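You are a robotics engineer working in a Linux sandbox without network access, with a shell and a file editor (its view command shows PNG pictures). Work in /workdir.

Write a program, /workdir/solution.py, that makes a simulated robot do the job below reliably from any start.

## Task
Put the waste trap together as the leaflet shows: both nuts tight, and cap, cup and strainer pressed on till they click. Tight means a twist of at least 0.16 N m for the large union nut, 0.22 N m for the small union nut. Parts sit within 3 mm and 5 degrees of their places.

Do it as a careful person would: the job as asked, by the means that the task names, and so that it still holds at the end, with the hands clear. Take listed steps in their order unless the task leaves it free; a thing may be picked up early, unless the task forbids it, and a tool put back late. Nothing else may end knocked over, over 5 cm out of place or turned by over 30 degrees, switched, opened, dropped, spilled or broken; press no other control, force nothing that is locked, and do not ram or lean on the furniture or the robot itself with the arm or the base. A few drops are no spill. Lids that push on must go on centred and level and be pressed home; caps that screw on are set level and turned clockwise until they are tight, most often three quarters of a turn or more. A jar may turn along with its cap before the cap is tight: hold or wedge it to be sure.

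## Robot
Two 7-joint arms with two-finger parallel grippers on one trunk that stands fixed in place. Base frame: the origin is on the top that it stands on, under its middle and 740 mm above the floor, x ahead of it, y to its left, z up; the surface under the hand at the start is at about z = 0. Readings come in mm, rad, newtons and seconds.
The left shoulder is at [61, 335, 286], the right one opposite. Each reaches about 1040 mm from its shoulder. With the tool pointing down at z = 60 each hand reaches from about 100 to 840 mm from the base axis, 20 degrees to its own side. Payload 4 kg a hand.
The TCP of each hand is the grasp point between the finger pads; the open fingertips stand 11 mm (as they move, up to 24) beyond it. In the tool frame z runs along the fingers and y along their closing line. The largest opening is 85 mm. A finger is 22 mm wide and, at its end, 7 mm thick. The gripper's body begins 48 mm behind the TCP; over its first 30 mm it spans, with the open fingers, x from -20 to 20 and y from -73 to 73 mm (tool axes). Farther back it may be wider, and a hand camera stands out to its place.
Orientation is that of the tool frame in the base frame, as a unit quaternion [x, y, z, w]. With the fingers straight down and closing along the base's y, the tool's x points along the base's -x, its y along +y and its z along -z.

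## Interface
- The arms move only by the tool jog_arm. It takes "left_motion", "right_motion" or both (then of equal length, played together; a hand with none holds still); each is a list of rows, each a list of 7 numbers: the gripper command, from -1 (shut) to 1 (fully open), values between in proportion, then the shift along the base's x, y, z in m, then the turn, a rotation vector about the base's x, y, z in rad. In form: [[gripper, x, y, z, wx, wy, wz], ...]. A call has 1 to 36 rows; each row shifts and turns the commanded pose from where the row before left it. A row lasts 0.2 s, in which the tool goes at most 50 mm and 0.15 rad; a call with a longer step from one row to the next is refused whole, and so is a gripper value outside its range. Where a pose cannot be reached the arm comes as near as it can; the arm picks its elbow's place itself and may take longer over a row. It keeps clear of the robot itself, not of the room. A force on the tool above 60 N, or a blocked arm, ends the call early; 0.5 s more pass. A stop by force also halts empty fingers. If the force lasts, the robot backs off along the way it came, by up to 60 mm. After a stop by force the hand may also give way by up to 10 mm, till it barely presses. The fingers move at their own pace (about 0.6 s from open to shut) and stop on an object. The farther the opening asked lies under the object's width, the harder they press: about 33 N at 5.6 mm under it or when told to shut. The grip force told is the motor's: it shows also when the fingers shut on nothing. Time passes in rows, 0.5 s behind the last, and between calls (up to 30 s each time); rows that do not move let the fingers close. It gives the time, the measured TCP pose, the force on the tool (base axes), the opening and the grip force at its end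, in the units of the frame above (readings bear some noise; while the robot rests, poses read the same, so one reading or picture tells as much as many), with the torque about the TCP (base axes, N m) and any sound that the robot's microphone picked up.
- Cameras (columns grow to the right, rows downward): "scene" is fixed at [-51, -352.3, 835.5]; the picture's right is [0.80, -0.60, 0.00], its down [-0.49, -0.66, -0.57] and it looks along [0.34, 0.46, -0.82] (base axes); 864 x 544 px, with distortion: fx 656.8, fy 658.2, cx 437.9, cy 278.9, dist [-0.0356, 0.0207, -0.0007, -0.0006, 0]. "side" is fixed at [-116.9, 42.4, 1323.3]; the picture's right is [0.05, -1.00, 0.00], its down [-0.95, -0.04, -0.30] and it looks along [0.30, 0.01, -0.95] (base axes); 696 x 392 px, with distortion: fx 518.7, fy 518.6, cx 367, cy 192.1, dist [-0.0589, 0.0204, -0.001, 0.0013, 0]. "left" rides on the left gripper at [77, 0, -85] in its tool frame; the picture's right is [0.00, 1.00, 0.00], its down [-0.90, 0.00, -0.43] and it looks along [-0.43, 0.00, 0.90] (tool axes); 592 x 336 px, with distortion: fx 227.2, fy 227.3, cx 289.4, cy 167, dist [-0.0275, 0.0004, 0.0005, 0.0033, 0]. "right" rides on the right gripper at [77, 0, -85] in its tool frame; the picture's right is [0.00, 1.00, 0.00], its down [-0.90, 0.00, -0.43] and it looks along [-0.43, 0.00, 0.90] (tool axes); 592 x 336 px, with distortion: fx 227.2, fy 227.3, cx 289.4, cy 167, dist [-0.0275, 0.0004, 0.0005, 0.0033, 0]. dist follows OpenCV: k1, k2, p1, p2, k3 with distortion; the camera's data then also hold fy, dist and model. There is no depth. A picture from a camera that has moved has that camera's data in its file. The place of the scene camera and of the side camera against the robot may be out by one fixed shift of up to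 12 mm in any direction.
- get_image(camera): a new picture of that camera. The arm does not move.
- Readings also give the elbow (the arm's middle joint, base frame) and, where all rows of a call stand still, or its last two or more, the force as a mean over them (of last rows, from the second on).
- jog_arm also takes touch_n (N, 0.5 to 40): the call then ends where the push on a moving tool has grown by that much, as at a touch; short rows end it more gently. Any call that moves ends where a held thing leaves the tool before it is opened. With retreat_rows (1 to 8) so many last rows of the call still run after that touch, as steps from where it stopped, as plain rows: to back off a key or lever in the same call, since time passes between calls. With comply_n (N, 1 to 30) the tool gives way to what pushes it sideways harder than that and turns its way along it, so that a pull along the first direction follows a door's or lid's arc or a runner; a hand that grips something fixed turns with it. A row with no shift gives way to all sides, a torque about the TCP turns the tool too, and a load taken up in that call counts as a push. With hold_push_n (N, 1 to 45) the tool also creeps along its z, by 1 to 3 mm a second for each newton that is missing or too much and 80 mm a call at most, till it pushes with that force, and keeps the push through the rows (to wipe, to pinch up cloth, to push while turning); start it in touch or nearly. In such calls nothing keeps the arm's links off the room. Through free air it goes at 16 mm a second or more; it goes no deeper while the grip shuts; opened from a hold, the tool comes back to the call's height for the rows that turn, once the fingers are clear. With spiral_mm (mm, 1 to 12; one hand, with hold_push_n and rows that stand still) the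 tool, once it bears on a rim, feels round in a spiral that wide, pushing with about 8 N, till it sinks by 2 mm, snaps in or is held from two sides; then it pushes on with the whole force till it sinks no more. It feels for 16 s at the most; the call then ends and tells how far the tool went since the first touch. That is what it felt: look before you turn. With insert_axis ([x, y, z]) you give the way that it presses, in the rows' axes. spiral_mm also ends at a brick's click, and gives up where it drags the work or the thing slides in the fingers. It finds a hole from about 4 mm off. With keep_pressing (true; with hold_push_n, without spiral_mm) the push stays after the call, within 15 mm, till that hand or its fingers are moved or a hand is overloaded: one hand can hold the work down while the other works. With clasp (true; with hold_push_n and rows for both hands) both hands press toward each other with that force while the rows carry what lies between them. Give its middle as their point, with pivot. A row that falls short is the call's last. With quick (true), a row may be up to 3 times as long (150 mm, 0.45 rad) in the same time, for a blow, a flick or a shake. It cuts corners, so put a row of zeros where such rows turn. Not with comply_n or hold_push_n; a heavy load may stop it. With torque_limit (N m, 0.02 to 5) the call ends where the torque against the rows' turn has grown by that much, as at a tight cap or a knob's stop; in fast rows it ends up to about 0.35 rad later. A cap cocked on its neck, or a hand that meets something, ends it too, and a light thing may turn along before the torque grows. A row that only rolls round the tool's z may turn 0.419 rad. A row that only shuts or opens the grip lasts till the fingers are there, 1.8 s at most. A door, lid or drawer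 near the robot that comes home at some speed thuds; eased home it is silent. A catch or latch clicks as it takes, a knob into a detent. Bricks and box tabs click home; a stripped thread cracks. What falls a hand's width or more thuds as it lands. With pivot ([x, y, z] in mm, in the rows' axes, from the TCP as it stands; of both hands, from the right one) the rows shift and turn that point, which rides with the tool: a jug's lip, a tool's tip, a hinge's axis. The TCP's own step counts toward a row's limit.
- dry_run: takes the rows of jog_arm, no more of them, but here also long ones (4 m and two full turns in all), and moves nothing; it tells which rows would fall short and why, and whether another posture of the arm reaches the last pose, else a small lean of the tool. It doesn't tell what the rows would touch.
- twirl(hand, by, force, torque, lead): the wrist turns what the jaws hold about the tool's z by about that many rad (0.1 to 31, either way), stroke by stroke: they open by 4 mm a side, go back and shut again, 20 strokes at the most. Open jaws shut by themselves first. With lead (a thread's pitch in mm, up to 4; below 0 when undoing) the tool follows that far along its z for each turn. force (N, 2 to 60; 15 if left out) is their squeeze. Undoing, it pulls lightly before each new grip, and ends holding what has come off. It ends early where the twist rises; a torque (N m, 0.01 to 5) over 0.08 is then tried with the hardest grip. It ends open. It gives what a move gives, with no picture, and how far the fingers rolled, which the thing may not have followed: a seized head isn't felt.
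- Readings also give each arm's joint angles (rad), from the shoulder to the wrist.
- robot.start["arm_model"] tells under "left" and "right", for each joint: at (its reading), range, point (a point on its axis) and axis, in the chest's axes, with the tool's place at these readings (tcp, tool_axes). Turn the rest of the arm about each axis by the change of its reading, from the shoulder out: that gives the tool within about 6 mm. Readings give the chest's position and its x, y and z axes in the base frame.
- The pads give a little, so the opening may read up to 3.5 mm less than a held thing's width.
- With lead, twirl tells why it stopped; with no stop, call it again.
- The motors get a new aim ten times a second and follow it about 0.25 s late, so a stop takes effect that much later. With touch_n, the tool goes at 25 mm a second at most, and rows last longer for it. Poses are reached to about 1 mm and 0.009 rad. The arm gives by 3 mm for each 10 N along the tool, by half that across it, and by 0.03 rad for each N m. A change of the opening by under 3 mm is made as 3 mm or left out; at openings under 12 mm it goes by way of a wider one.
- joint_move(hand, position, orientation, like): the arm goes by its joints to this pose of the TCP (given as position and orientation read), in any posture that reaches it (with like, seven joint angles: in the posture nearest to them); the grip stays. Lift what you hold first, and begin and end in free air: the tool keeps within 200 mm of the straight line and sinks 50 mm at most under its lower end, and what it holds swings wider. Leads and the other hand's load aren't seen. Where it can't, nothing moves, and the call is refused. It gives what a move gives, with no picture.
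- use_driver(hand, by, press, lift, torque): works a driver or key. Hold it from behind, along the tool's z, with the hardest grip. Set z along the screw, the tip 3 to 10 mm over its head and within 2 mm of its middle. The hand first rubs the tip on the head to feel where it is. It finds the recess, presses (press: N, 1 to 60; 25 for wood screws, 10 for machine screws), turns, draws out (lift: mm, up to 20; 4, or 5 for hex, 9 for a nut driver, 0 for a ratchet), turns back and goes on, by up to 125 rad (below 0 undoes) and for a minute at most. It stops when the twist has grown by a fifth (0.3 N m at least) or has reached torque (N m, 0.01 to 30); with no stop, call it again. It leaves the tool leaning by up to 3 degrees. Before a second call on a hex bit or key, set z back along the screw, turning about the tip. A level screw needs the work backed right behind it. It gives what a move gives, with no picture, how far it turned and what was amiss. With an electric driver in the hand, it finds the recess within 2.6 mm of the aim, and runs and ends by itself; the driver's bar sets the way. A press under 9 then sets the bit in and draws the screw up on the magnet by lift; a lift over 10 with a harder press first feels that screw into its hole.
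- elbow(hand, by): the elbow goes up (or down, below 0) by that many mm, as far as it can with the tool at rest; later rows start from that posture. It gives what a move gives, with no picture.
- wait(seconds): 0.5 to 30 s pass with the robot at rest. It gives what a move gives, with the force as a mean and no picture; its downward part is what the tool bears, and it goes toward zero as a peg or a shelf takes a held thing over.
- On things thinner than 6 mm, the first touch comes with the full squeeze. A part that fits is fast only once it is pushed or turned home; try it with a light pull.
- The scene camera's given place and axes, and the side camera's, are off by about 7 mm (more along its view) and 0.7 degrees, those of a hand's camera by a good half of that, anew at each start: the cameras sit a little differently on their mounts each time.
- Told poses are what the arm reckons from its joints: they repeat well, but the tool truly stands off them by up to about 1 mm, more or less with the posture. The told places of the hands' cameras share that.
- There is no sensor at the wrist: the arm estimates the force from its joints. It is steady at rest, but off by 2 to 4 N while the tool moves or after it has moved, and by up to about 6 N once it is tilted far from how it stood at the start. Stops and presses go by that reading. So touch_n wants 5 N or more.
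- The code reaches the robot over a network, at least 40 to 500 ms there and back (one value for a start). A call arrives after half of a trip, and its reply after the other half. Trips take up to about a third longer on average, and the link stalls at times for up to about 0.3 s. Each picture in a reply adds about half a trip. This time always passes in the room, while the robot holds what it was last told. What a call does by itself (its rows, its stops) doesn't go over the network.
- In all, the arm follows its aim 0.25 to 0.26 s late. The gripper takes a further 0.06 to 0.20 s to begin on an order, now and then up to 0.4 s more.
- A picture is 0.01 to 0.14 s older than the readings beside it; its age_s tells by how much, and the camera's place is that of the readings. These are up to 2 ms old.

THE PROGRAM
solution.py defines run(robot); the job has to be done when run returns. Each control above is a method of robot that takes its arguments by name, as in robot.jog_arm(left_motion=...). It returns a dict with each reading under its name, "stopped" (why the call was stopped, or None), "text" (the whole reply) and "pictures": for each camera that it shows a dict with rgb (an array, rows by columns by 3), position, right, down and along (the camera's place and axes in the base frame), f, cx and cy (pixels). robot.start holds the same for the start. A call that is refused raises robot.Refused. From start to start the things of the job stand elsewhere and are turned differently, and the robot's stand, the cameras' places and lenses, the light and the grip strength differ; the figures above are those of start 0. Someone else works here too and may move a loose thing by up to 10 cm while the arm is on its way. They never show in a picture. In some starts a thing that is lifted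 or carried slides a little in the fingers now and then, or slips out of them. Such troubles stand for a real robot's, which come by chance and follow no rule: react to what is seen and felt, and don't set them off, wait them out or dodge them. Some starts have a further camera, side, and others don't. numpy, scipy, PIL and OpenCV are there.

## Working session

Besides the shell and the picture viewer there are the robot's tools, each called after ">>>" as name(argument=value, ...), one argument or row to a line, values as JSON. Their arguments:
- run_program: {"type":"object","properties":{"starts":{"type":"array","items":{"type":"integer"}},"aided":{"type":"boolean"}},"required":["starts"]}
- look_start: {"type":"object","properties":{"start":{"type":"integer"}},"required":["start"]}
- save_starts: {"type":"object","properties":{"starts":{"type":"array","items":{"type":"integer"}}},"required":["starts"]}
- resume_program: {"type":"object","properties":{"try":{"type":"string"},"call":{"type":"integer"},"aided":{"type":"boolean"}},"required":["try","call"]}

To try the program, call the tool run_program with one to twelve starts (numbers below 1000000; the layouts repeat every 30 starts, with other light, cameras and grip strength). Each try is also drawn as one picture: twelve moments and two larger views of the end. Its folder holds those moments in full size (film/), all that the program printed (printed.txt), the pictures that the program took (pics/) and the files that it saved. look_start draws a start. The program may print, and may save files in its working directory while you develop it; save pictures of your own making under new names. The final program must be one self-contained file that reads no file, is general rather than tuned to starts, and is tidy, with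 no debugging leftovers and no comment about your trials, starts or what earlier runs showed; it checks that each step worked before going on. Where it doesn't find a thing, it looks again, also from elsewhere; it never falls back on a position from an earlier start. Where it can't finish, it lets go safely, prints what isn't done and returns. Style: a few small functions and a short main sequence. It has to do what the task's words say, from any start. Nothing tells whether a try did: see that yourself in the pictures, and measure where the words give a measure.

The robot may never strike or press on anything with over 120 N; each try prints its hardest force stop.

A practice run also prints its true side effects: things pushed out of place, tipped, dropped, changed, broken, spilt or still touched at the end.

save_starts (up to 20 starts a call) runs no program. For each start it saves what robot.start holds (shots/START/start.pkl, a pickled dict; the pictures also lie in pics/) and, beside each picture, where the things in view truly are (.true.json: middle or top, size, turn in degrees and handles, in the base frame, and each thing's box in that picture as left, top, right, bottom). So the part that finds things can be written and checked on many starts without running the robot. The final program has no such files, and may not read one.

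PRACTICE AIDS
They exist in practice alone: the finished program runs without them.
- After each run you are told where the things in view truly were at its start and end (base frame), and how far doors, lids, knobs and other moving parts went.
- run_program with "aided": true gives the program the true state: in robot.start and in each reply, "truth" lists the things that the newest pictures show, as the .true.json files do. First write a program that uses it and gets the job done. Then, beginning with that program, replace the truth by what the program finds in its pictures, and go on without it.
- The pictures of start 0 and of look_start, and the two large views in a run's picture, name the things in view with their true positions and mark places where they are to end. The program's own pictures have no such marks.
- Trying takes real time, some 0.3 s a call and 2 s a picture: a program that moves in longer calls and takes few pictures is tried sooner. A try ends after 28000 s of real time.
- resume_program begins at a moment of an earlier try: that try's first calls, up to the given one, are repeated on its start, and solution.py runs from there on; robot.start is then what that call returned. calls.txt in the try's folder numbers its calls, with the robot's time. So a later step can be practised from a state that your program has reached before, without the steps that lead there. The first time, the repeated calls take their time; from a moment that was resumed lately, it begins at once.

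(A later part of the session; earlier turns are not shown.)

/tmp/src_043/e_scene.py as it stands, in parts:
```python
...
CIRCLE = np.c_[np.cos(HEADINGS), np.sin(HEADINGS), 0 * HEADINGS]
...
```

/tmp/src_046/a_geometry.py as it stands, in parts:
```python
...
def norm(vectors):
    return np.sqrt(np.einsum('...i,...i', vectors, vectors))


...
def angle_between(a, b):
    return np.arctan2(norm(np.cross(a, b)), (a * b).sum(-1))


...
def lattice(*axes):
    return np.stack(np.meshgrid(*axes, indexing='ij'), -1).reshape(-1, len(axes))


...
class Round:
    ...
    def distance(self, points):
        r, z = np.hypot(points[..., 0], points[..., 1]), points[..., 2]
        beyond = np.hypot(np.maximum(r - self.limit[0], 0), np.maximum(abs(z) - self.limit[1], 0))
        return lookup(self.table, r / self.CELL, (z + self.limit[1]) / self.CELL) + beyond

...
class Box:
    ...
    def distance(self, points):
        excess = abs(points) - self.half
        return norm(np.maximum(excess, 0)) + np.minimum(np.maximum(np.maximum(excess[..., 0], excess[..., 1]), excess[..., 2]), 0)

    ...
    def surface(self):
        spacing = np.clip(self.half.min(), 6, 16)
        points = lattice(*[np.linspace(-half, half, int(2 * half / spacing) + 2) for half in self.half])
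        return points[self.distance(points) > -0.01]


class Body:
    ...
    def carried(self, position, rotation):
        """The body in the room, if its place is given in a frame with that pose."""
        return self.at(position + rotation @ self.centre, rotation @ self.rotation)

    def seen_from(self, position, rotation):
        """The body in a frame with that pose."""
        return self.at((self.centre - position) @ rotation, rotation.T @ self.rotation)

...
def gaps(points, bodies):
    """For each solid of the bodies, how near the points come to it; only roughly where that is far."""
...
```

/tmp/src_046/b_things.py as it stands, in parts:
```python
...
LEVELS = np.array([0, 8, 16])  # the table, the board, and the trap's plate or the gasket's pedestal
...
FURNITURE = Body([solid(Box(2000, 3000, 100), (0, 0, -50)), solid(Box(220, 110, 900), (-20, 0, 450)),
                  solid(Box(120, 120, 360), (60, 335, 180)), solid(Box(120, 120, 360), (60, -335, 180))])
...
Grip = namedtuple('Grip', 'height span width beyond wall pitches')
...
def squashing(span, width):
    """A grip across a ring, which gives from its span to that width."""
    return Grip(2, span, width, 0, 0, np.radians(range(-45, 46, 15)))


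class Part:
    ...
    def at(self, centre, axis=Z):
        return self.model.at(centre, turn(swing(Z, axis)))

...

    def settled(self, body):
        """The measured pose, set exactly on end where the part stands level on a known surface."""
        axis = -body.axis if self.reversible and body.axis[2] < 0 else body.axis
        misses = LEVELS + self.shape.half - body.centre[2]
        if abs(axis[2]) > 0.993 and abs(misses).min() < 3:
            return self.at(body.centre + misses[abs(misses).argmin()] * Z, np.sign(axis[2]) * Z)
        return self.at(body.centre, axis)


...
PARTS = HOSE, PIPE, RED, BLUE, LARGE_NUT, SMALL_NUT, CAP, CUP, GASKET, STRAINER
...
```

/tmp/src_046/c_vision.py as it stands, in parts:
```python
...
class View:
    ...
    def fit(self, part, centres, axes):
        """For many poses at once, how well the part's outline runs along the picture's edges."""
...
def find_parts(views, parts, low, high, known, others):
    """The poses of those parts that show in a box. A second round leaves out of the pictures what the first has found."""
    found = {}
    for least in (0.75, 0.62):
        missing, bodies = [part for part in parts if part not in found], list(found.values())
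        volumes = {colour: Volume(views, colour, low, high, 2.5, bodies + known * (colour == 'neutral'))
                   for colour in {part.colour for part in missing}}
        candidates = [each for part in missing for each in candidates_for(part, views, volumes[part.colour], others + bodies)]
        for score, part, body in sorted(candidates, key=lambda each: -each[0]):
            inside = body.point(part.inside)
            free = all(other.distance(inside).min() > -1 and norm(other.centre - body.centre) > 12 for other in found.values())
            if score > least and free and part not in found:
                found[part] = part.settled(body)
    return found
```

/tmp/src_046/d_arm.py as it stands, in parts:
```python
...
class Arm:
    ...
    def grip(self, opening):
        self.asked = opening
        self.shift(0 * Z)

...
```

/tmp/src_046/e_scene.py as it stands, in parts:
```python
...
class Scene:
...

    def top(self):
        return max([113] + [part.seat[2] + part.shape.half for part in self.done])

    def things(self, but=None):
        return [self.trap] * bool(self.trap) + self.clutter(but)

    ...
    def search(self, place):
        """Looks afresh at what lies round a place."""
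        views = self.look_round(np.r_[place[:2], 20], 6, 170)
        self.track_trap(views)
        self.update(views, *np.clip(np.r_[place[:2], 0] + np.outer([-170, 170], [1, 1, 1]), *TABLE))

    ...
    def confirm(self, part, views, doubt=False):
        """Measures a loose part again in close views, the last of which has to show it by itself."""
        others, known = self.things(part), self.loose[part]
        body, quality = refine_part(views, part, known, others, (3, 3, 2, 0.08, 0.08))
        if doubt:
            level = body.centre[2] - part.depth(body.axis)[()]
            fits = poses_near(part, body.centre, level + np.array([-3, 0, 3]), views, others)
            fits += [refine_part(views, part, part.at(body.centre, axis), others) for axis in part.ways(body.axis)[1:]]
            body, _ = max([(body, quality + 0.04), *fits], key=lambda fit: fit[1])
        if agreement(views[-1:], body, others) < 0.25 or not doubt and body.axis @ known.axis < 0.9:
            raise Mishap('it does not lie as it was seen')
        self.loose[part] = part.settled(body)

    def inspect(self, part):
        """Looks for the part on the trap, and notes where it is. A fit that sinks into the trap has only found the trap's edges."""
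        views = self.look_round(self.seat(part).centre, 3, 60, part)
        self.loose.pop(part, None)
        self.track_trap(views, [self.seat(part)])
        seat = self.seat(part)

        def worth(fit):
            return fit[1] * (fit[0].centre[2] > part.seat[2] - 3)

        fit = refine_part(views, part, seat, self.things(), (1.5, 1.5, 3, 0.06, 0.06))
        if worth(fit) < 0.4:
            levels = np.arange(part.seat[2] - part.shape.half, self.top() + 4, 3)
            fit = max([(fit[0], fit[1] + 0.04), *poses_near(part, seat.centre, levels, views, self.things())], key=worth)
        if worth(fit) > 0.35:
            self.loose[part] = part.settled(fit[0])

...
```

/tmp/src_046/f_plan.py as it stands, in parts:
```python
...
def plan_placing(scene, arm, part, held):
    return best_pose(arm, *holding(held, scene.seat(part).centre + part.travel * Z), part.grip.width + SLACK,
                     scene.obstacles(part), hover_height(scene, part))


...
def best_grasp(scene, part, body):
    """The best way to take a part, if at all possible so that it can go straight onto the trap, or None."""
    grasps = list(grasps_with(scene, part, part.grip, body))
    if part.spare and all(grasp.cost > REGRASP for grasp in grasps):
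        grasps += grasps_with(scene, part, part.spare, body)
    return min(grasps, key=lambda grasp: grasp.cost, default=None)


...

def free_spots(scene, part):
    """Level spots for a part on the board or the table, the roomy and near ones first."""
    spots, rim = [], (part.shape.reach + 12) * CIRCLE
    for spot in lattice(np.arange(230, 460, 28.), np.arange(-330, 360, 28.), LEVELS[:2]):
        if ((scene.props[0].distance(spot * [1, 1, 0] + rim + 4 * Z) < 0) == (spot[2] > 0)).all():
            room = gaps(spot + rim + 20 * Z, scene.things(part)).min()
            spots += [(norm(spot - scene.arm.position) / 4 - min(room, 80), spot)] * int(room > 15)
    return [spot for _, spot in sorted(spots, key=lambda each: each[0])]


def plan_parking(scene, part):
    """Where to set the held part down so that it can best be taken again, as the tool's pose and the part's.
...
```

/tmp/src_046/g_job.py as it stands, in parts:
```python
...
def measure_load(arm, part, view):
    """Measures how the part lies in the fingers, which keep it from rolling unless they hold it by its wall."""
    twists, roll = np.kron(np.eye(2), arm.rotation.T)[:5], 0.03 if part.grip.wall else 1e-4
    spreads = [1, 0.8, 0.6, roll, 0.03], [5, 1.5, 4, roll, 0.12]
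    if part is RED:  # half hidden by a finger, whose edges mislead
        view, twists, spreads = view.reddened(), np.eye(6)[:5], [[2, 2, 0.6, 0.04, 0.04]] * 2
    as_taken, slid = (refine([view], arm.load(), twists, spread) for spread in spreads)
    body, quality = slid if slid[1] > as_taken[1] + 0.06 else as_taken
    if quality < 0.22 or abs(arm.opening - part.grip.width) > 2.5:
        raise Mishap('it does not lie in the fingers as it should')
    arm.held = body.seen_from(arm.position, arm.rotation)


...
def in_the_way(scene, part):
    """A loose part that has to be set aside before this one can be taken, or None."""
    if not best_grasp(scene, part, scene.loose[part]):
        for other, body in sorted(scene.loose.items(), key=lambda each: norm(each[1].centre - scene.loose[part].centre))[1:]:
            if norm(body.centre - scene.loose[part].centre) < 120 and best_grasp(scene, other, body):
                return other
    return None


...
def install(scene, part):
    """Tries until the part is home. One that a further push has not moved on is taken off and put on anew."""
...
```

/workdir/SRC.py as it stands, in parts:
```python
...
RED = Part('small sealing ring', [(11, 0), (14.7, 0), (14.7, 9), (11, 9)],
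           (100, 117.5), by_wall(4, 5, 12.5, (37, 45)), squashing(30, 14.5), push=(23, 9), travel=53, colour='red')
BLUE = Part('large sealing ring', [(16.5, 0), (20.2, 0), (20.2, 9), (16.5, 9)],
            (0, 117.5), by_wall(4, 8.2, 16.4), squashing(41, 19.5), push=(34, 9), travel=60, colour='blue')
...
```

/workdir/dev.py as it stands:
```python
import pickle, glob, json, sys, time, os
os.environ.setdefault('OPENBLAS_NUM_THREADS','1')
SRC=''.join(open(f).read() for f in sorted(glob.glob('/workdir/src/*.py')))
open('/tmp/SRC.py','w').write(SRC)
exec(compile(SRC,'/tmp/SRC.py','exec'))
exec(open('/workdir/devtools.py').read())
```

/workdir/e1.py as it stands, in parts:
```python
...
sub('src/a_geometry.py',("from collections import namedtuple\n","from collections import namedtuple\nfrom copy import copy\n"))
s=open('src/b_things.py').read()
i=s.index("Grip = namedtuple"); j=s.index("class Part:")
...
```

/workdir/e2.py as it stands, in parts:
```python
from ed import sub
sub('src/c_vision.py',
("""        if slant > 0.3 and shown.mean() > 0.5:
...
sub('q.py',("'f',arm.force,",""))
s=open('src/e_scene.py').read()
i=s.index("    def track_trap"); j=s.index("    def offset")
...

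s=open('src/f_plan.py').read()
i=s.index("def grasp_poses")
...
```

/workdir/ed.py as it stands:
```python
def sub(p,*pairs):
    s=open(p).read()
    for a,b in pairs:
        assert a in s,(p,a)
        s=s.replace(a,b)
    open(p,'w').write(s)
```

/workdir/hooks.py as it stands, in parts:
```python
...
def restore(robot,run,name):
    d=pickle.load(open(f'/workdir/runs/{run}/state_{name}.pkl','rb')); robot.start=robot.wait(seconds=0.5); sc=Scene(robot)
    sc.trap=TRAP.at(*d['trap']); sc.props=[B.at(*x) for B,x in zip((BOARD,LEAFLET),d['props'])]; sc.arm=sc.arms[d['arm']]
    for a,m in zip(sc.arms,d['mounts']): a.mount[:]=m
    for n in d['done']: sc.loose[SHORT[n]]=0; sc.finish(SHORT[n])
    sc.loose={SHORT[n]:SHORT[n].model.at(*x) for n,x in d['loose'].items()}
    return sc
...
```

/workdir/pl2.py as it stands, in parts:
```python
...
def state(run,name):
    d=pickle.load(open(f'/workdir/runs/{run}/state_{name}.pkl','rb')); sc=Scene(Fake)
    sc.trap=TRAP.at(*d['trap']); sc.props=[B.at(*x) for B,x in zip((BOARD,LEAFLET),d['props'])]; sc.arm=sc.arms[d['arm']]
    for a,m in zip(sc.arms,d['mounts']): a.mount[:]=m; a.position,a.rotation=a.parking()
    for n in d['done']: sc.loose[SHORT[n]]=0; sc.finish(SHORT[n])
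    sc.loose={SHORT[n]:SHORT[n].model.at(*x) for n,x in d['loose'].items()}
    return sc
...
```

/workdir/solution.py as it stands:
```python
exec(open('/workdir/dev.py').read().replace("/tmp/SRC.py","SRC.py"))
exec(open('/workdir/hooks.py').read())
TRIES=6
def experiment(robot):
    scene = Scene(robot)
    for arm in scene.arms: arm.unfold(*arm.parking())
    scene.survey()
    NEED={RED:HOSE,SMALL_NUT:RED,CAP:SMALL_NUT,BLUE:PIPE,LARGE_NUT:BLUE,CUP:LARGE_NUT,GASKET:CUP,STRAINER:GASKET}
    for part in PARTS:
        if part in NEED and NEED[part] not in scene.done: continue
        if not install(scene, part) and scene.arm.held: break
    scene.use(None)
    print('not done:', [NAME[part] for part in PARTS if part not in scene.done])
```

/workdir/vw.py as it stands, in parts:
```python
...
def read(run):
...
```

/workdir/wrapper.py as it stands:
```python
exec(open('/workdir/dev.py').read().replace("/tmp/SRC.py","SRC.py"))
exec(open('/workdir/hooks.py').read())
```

```bash
cd /workdir && python - <<'EOF'
from ed import sub
sub('src/b_things.py',
('''    def settled(self, body):
        """The measured pose, set exactly on end where the part stands level on a known surface."""
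        axis = -body.axis if self.reversible and body.axis[2] < 0 else body.axis
        misses = LEVELS + self.shape.half - body.centre[2]
        if abs(axis[2]) > 0.993 and abs(misses).min() < 3:
            return self.at(body.centre + misses[abs(misses).argmin()] * Z, np.sign(axis[2]) * Z)
        return self.at(body.centre, axis)
''','''    def settled(self, body, supports):
        """The measured pose, set exactly on end where the part stands level on the table or on the supports."""
        axis = -body.axis if self.reversible and body.axis[2] < 0 else body.axis
        foot = body.centre * [1, 1, 0] + self.shape.profile[:2, 0].mean() * CIRCLE
        under = np.min([support.distance(foot + np.outer(LEVELS - 1, Z)[:, None]) for support in [FURNITURE, *supports]], 0) < 0
        miss = LEVELS[under.mean(1) > 0.5].max() + self.shape.half - body.centre[2]
        if abs(axis[2]) > 0.993 and abs(miss) < 5:
            return self.at(body.centre + miss * Z, np.sign(axis[2]) * Z)
        return self.at(body.centre, axis)
'''),
("return Grip(2, span, width, 0, 0, np.radians(range(-45, 46, 15)))","return Grip(2, span, width, 0, 0, np.radians(range(-75, 76, 15)))"))
sub('src/c_vision.py',("found[part] = part.settled(body)","found[part] = part.settled(body, others)"))
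sub('src/e_scene.py',("self.loose[part] = part.settled(body)","self.loose[part] = part.settled(body, others)"),
("part.settled(fit[0])","part.settled(fit[0], [])"))
sub('src/f_plan.py',
('''def free_spots(scene, part):
    """Level spots for a part on the board or the table, the roomy and near ones first."""
    spots, rim = [], (part.shape.reach + 12) * CIRCLE
    for spot in lattice(np.arange(230, 460, 28.), np.arange(-330, 360, 28.), LEVELS[:2]):
        if ((scene.props[0].distance(spot * [1, 1, 0] + rim + 4 * Z) < 0) == (spot[2] > 0)).all():
            room = gaps(spot + rim + 20 * Z, scene.things(part)).min()
            spots += [(norm(spot - scene.arm.position) / 4 - min(room, 80), spot)] * int(room > 15)
    return [spot for _, spot in sorted(spots, key=lambda each: each[0])]
''','''def free_spots(scene, part):
    """Level spots for a part on the board or the table, the roomy and near ones first. They keep well off the part that is due."""
    spots, rim = [], (part.shape.reach + 12) * CIRCLE
    for spot in lattice(np.arange(230, 460, 28.), np.arange(-330, 360, 28.), LEVELS[:2]):
        level = ((scene.props[0].distance(spot * [1, 1, 0] + rim + 4 * Z) < 0) == (spot[2] > 0)).all()
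        if level and gaps(spot + rim + 20 * Z, [scene.trap, *scene.props]).min() > 15:
            room = min([70] + [norm((body.centre - spot)[:2]) - other.shape.reach - part.shape.reach - 50 * (other is scene.due())
                               for other, body in scene.loose.items() if other is not part])
            spots += [(norm(spot - scene.arm.position) / 4 - room, spot)] * int(room > 20)
    return [spot for _, spot in sorted(spots, key=lambda each: each[0])]
'''))
sub('src/e_scene.py',("    def top(self):","    def due(self):\n        return next(part for part in PARTS if part not in self.done)\n\n    def top(self):"))
sub('src/g_job.py',
('''    if not best_grasp(scene, part, scene.loose[part]):
        for other, body in sorted(scene.loose.items(), key=lambda each: norm(each[1].centre - scene.loose[part].centre))[1:]:
            if norm(body.centre - scene.loose[part].centre) < 120 and best_grasp(scene, other, body):
                return other
    return None
''','''    body, cleared = scene.loose[part], copy(scene)
    cleared.loose = {other: scene.loose[other] for other in scene.loose if other is not part}
    for other in [None, *sorted(cleared.loose, key=lambda each: norm(scene.loose[each].centre - body.centre))[:3]]:
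        cleared.loose.pop(other, None)
        if best_grasp(cleared, part, body):
            return other
    return None
'''),
("as_taken[1] + 0.06","as_taken[1] + 0.12"),("if quality < 0.22 or","if quality < 0.17 or"))
EOF
cat pl2.py | head -30
```

```text
from dev import *
class Fake:
    start=pickle.load(open('/workdir/shots/0/start.pkl','rb'))
def state(run,name):
    d=pickle.load(open(f'/workdir/runs/{run}/state_{name}.pkl','rb')); sc=Scene(Fake)
    sc.trap=TRAP.at(*d['trap']); sc.props=[B.at(*x) for B,x in zip((BOARD,LEAFLET),d['props'])]; sc.arm=sc.arms[d['arm']]
    for a,m in zip(sc.arms,d['mounts']): a.mount[:]=m; a.position,a.rotation=a.parking()
    for n in d['done']: sc.loose[SHORT[n]]=0; sc.finish(SHORT[n])
    sc.loose={SHORT[n]:SHORT[n].model.at(*x) for n,x in d['loose'].items()}
    return sc
if __name__=='__main__':
    sc=state('043_start63','red'); body=sc.loose[RED]
    P,R,O,C=grasp_poses(RED,body)
    for i in range(4):
        hand=np.vstack([swept(P[i],R[i],O[i]),P[i]+hand_points(round(RED.grip.width+4))@R[i].T])
        print(np.degrees(angle_between(R[i][:,2],-Z)),O[i],gaps(hand,[body]),gaps(hand,sc.obstacles(RED)).min(), gaps(swept(P[i],R[i],O[i]),[body]))
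    t=time.time(); print(plan_grasp(sc,RED)); print(time.time()-t)
    t=time.time(); plan_grasp(sc,CUP); print(time.time()-t)
```

```bash
cd /workdir && cat t13.py; cat > t28.py <<'EOF'
from pl2 import *
def chain(sc,part,body):
    out=[]
    for k in range(4):
        sc.loose[part]=body; g=best_grasp(sc,part,body)
        if g is None: return out+['none' if not in_the_way(sc,part) else 'aside']
        sc.arm=arm=g.arm; arm.held=body.seen_from(g.position,g.rotation); arm.hold=g.grip; arm.position,arm.rotation=g.position,g.rotation; arm.opening=g.grip.width
        if g.grip is part.grip and plan_placing(sc,arm,part,arm.held)[0]<np.inf: arm.held=None; return out+['ok']
        try: p,r,body=plan_parking(sc,part)
        except Mishap: arm.held=None; return out+['nospot']
        out.append(f's{np.degrees(angle_between(g.rotation[:,2],-Z)):.0f}>t{tiltof(arm.held.carried(p,r)):.0f}'); arm.held=None
    return out
if __name__=='__main__':
  for name in 'red','blue':
    sc=state('046_start135','red'); part=SHORT[name]
    for h in np.arange(0,np.pi,0.6):
        t=time.time(); print(name,round(h,1),chain(sc,part,part.at((291,-178,8+part.shape.radius),np.array([np.cos(h),np.sin(h),0.01]))),round(time.time()-t,1))
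EOF
python t28.py
```

```text
from pl2 import *
for run,name in (('043_start63','red'),('043_start69','red'),('043_start89','red'),('043_start85','red'),('043_start67','blue'),('043_start77','cap')):
    sc=state(run,name); part=SHORT[name]
    if name=='blue': sc.loose[BLUE]=BLUE.at([386,253,12.5])
    if name=='cap': sc.loose[CAP]=CAP.at([354,75,17],-Z)
    for _ in range(4):
        t=time.time(); g=best_grasp(sc,part,sc.loose[part])
        if g is None: print(run,'none'); break
        print(run,round(g.cost,1),g.arm.side,g.grip[:3],g.position.round(),'slant',round(np.degrees(angle_between(g.rotation[:,2],-Z))),g.opening,round(time.time()-t,1),'s')
        sc.arm=a=g.arm; a.position,a.rotation=g.position+25*Z,g.rotation; a.held=sc.loose.pop(part).seen_from(g.position,g.rotation); a.hold=g.grip
        if g.grip is part.grip and plan_placing(sc,a,part,a.held)[0]<np.inf: break
        t=time.time(); p,r,b=plan_parking(sc,part); print('   park',b.centre.round(),tiltof(b),'slant',round(np.degrees(angle_between(r[:,2],-Z))),round(time.time()-t,1),'s'); sc.loose[part]=b; a.held=None
red 0.0 ['s29>t0', 'ok'] 3.6
red 0.6 ['ok'] 1.1
red 1.2 ['ok'] 1.2
red 1.8 ['s21>t29', 'ok'] 5.7
red 2.4 ['s14>t29', 'ok'] 4.5
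red 3.0 ['s29>t0', 'ok'] 4.2
blue 0.0 ['s29>t0', 'ok'] 4.5
blue 0.6 ['s44>t0', 'ok'] 4.8
blue 1.2 ['s29>t0', 'ok'] 4.9
blue 1.8 ['s33>t29', 'ok'] 7.6
blue 2.4 ['s21>t29', 'ok'] 5.0
blue 3.0 ['s29>t0', 'ok'] 3.9
```

```bash
cd /workdir && cp wrapper.py solution.py; cat >> solution.py <<'EOF'
TRIES=5
def experiment(robot):
    sc=restore(robot,'046_start135','red'); sc.arm=sc.arms[0]; sc.loose.pop(RED); sc.search(np.array([299,-125,0])); print(install(sc,RED), install(sc,BLUE))
EOF
```

```text
(no output)
```

>>> resume_program(
  try="046_start135",
  call=103,
  aided=true,
)

```text
start 135: the program ran to its end; ended at 569 s after 97 calls; force stops 0; side effects: none; picture: runs/047_start135/film.png
truly, at the start (base frame, mm): bottle trap middle [249.0, -25.0, 61.0], turned 50.0 degrees; tail pipe middle [401.0, 109.0, 51.0], turned 86.0 degrees; hose tail middle [405.0, -206.0, 47.0], turned -125.0 degrees; large sealing ring middle [265.0, 134.0, 13.0], turned -94.0 degrees; small sealing ring middle [290.0, -180.0, 13.0], turned -90.0 degrees; sink gasket middle [255.0, 215.0, 19.0], turned -90.0 degrees; large union nut middle [161.0, 184.0, 21.0], turned -54.0 degrees; small union nut middle [326.0, -238.0, 22.0], turned 69.0 degrees; blanking cap middle [216.0, -230.0, 17.0], turned 102.0 degrees; waste cup middle [421.0, 203.0, 32.0], turned 101.0 degrees; sink strainer middle [386.0, -319.0, 23.0], turned -169.0 degrees; waste trap leaflet middle [565.0, -20.0, 133.0], turned -90.0 degrees; green work board middle [295.0, -20.0, 12.0], turned -90.0 degrees
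truly, at the end (base frame, mm): bottle trap middle [249.0, -25.0, 61.0], turned 50.0 degrees; tail pipe middle [221.0, -60.0, 131.0], turned 84.0 degrees; hose tail middle [286.0, 16.0, 127.0], turned -80.0 degrees; large sealing ring middle [221.0, -60.0, 118.0], turned -94.0 degrees; small sealing ring middle [285.0, 16.0, 118.0], turned -128.0 degrees; sink gasket middle [255.0, 215.0, 19.0], turned -90.0 degrees; large union nut middle [161.0, 184.0, 21.0], turned -54.0 degrees; small union nut middle [326.0, -238.0, 22.0], turned 69.0 degrees; blanking cap middle [216.0, -230.0, 17.0], turned 102.0 degrees; waste cup middle [421.0, 203.0, 32.0], turned 101.0 degrees; sink strainer middle [386.0, -319.0, 23.0], turned -169.0 degrees; green work board middle [295.0, -20.0, 12.0], turned -90.0 degrees; tea towel middle [499.0, 654.0, 19.0], its own corners [[498.0, 774.0, 1.0], [452.0, 682.0, 1.0], [536.0, 527.0, 1.0], [449.0, 602.0, 21.0]], 20% lying open; waste trap leaflet middle [565.0, -20.0, 133.0], turned -90.0 degrees
large sealing ring: the fingers find no room round it
True True
sim 568.4 real 554 cpu 126 views 31
```

```bash
cd /workdir && ./sm 047_start135 red 40 170; ./sm 047_start135 blue 12 170
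```

```text
 302.6 < offset (194.94, -96.27, 1.56)
 302.6 < plan_grasp G(left [ 284.2 -164.7 42.4] slant 14 open 46 span 30 h 2 cost 31.8 [-1.16 0.74 1.76 0.05 0.38 -0.12])
 336.6 view 6 ([291.0, -178.0, 23.0], 90)
 347.1 < plan_grasp G(left [ 284.4 -163.9 45. ] slant 15 open 46 span 30 h 2 cost 31.8 [-1.16 0.74 1.78 0.05 0.37 -0.11])
 362.7 < plan_parking ([ 295.8 -128.3 41.7], [ 0.6 0.5 -0.6 0.3 -0.9 -0.4 -0.7 0. -0.7], <[ 286. -134. 12.5] t0.0>)
 373.3 < offset (151.58, -105.00, 0.00)
 373.3 < plan_grasp G(left [ 297.5 -141.8 38.3] slant 37 open 21 span 5 h 4 cost 6.9 [-0.77 0.97 1.46 -0.73 1.05 2.33])
 378.5 view 11 ([287.0, -132.0, 13.0], 180)
 384.9 < plan_grasp G(left [ 298.8 -138.9 38.3] slant 37 open 21 span 5 h 4 cost 6.5 [-0.76 0.97 1.46 -0.73 1.05 2.34])
 398.3 view 14 ([324.0, 25.0, 200.0], 179)
 401.1 > hook_on red [call 44]
 412.5 > inspect red [call 51]
 414.9 view 15 ([285.0, 16.0, 118.0], 180)
 423.3 < offset (0.37, 0.61, 0.01)
 423.3 < offset (198.64, -108.49, 0.03)
 423.3 ! plan_grasp the fingers find no room round it
 455.6 > search [264.2 135.8 9. ] [call 59]
 457.3 view 18 ([265.0, 134.0, 13.0], 0)
 483.7 < find_parts {blue:<[265.2 135.7 12.5] t0.0>, lnut:<[160.4 185.9 19.4] t16.2>, gasket:<[254.9 217.2 18.5] t0.0>, cup:<[422.1 205.3 32. ] t0.0>}
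 483.7 < offset (199.30, -105.00, 0.00)
 483.7 < plan_grasp G(right [276.8 147.3 36.7] slant 0 open 24 span 8.2 h 4 cost 4.4 [ 1.15 0.83 1.54 -0. 0.77 -1.21])
 532.8 < plan_grasp G(right [273. 149.4 36.7] slant 0 open 24 span 8.2 h 4 cost 2.6 [1.16 0.83 1.54 0. 0.77 1.68])
 545.2 view 27 ([214.0, -22.0, 199.0], 1)
 546.9 > hook_on blue [call 85]
 557.7 > inspect blue [call 92]
 559.3 view 28 ([221.0, -60.0, 118.0], 0)
```

```bash
cd /workdir && cat src/*.py > solution.py && python -c "
import ast,re,collections
s=open('solution.py').read(); t=ast.parse(s)
names=[n.name for n in ast.walk(t) if isinstance(n,(ast.FunctionDef,ast.ClassDef))]+[x.id for n in t.body if isinstance(n,ast.Assign) for x in ast.walk(n.targets[0]) if isinstance(x,ast.Name)]
print([n for n in names if len(re.findall(r'\b'+n+r'\b',s))<2]); print(max(map(len,s.split('\n'))), s.count('\n'))
import solution" && rm -rf /tmp/src_048 && cp -r src /tmp/src_048
```

```text
['run']
141 1575
```

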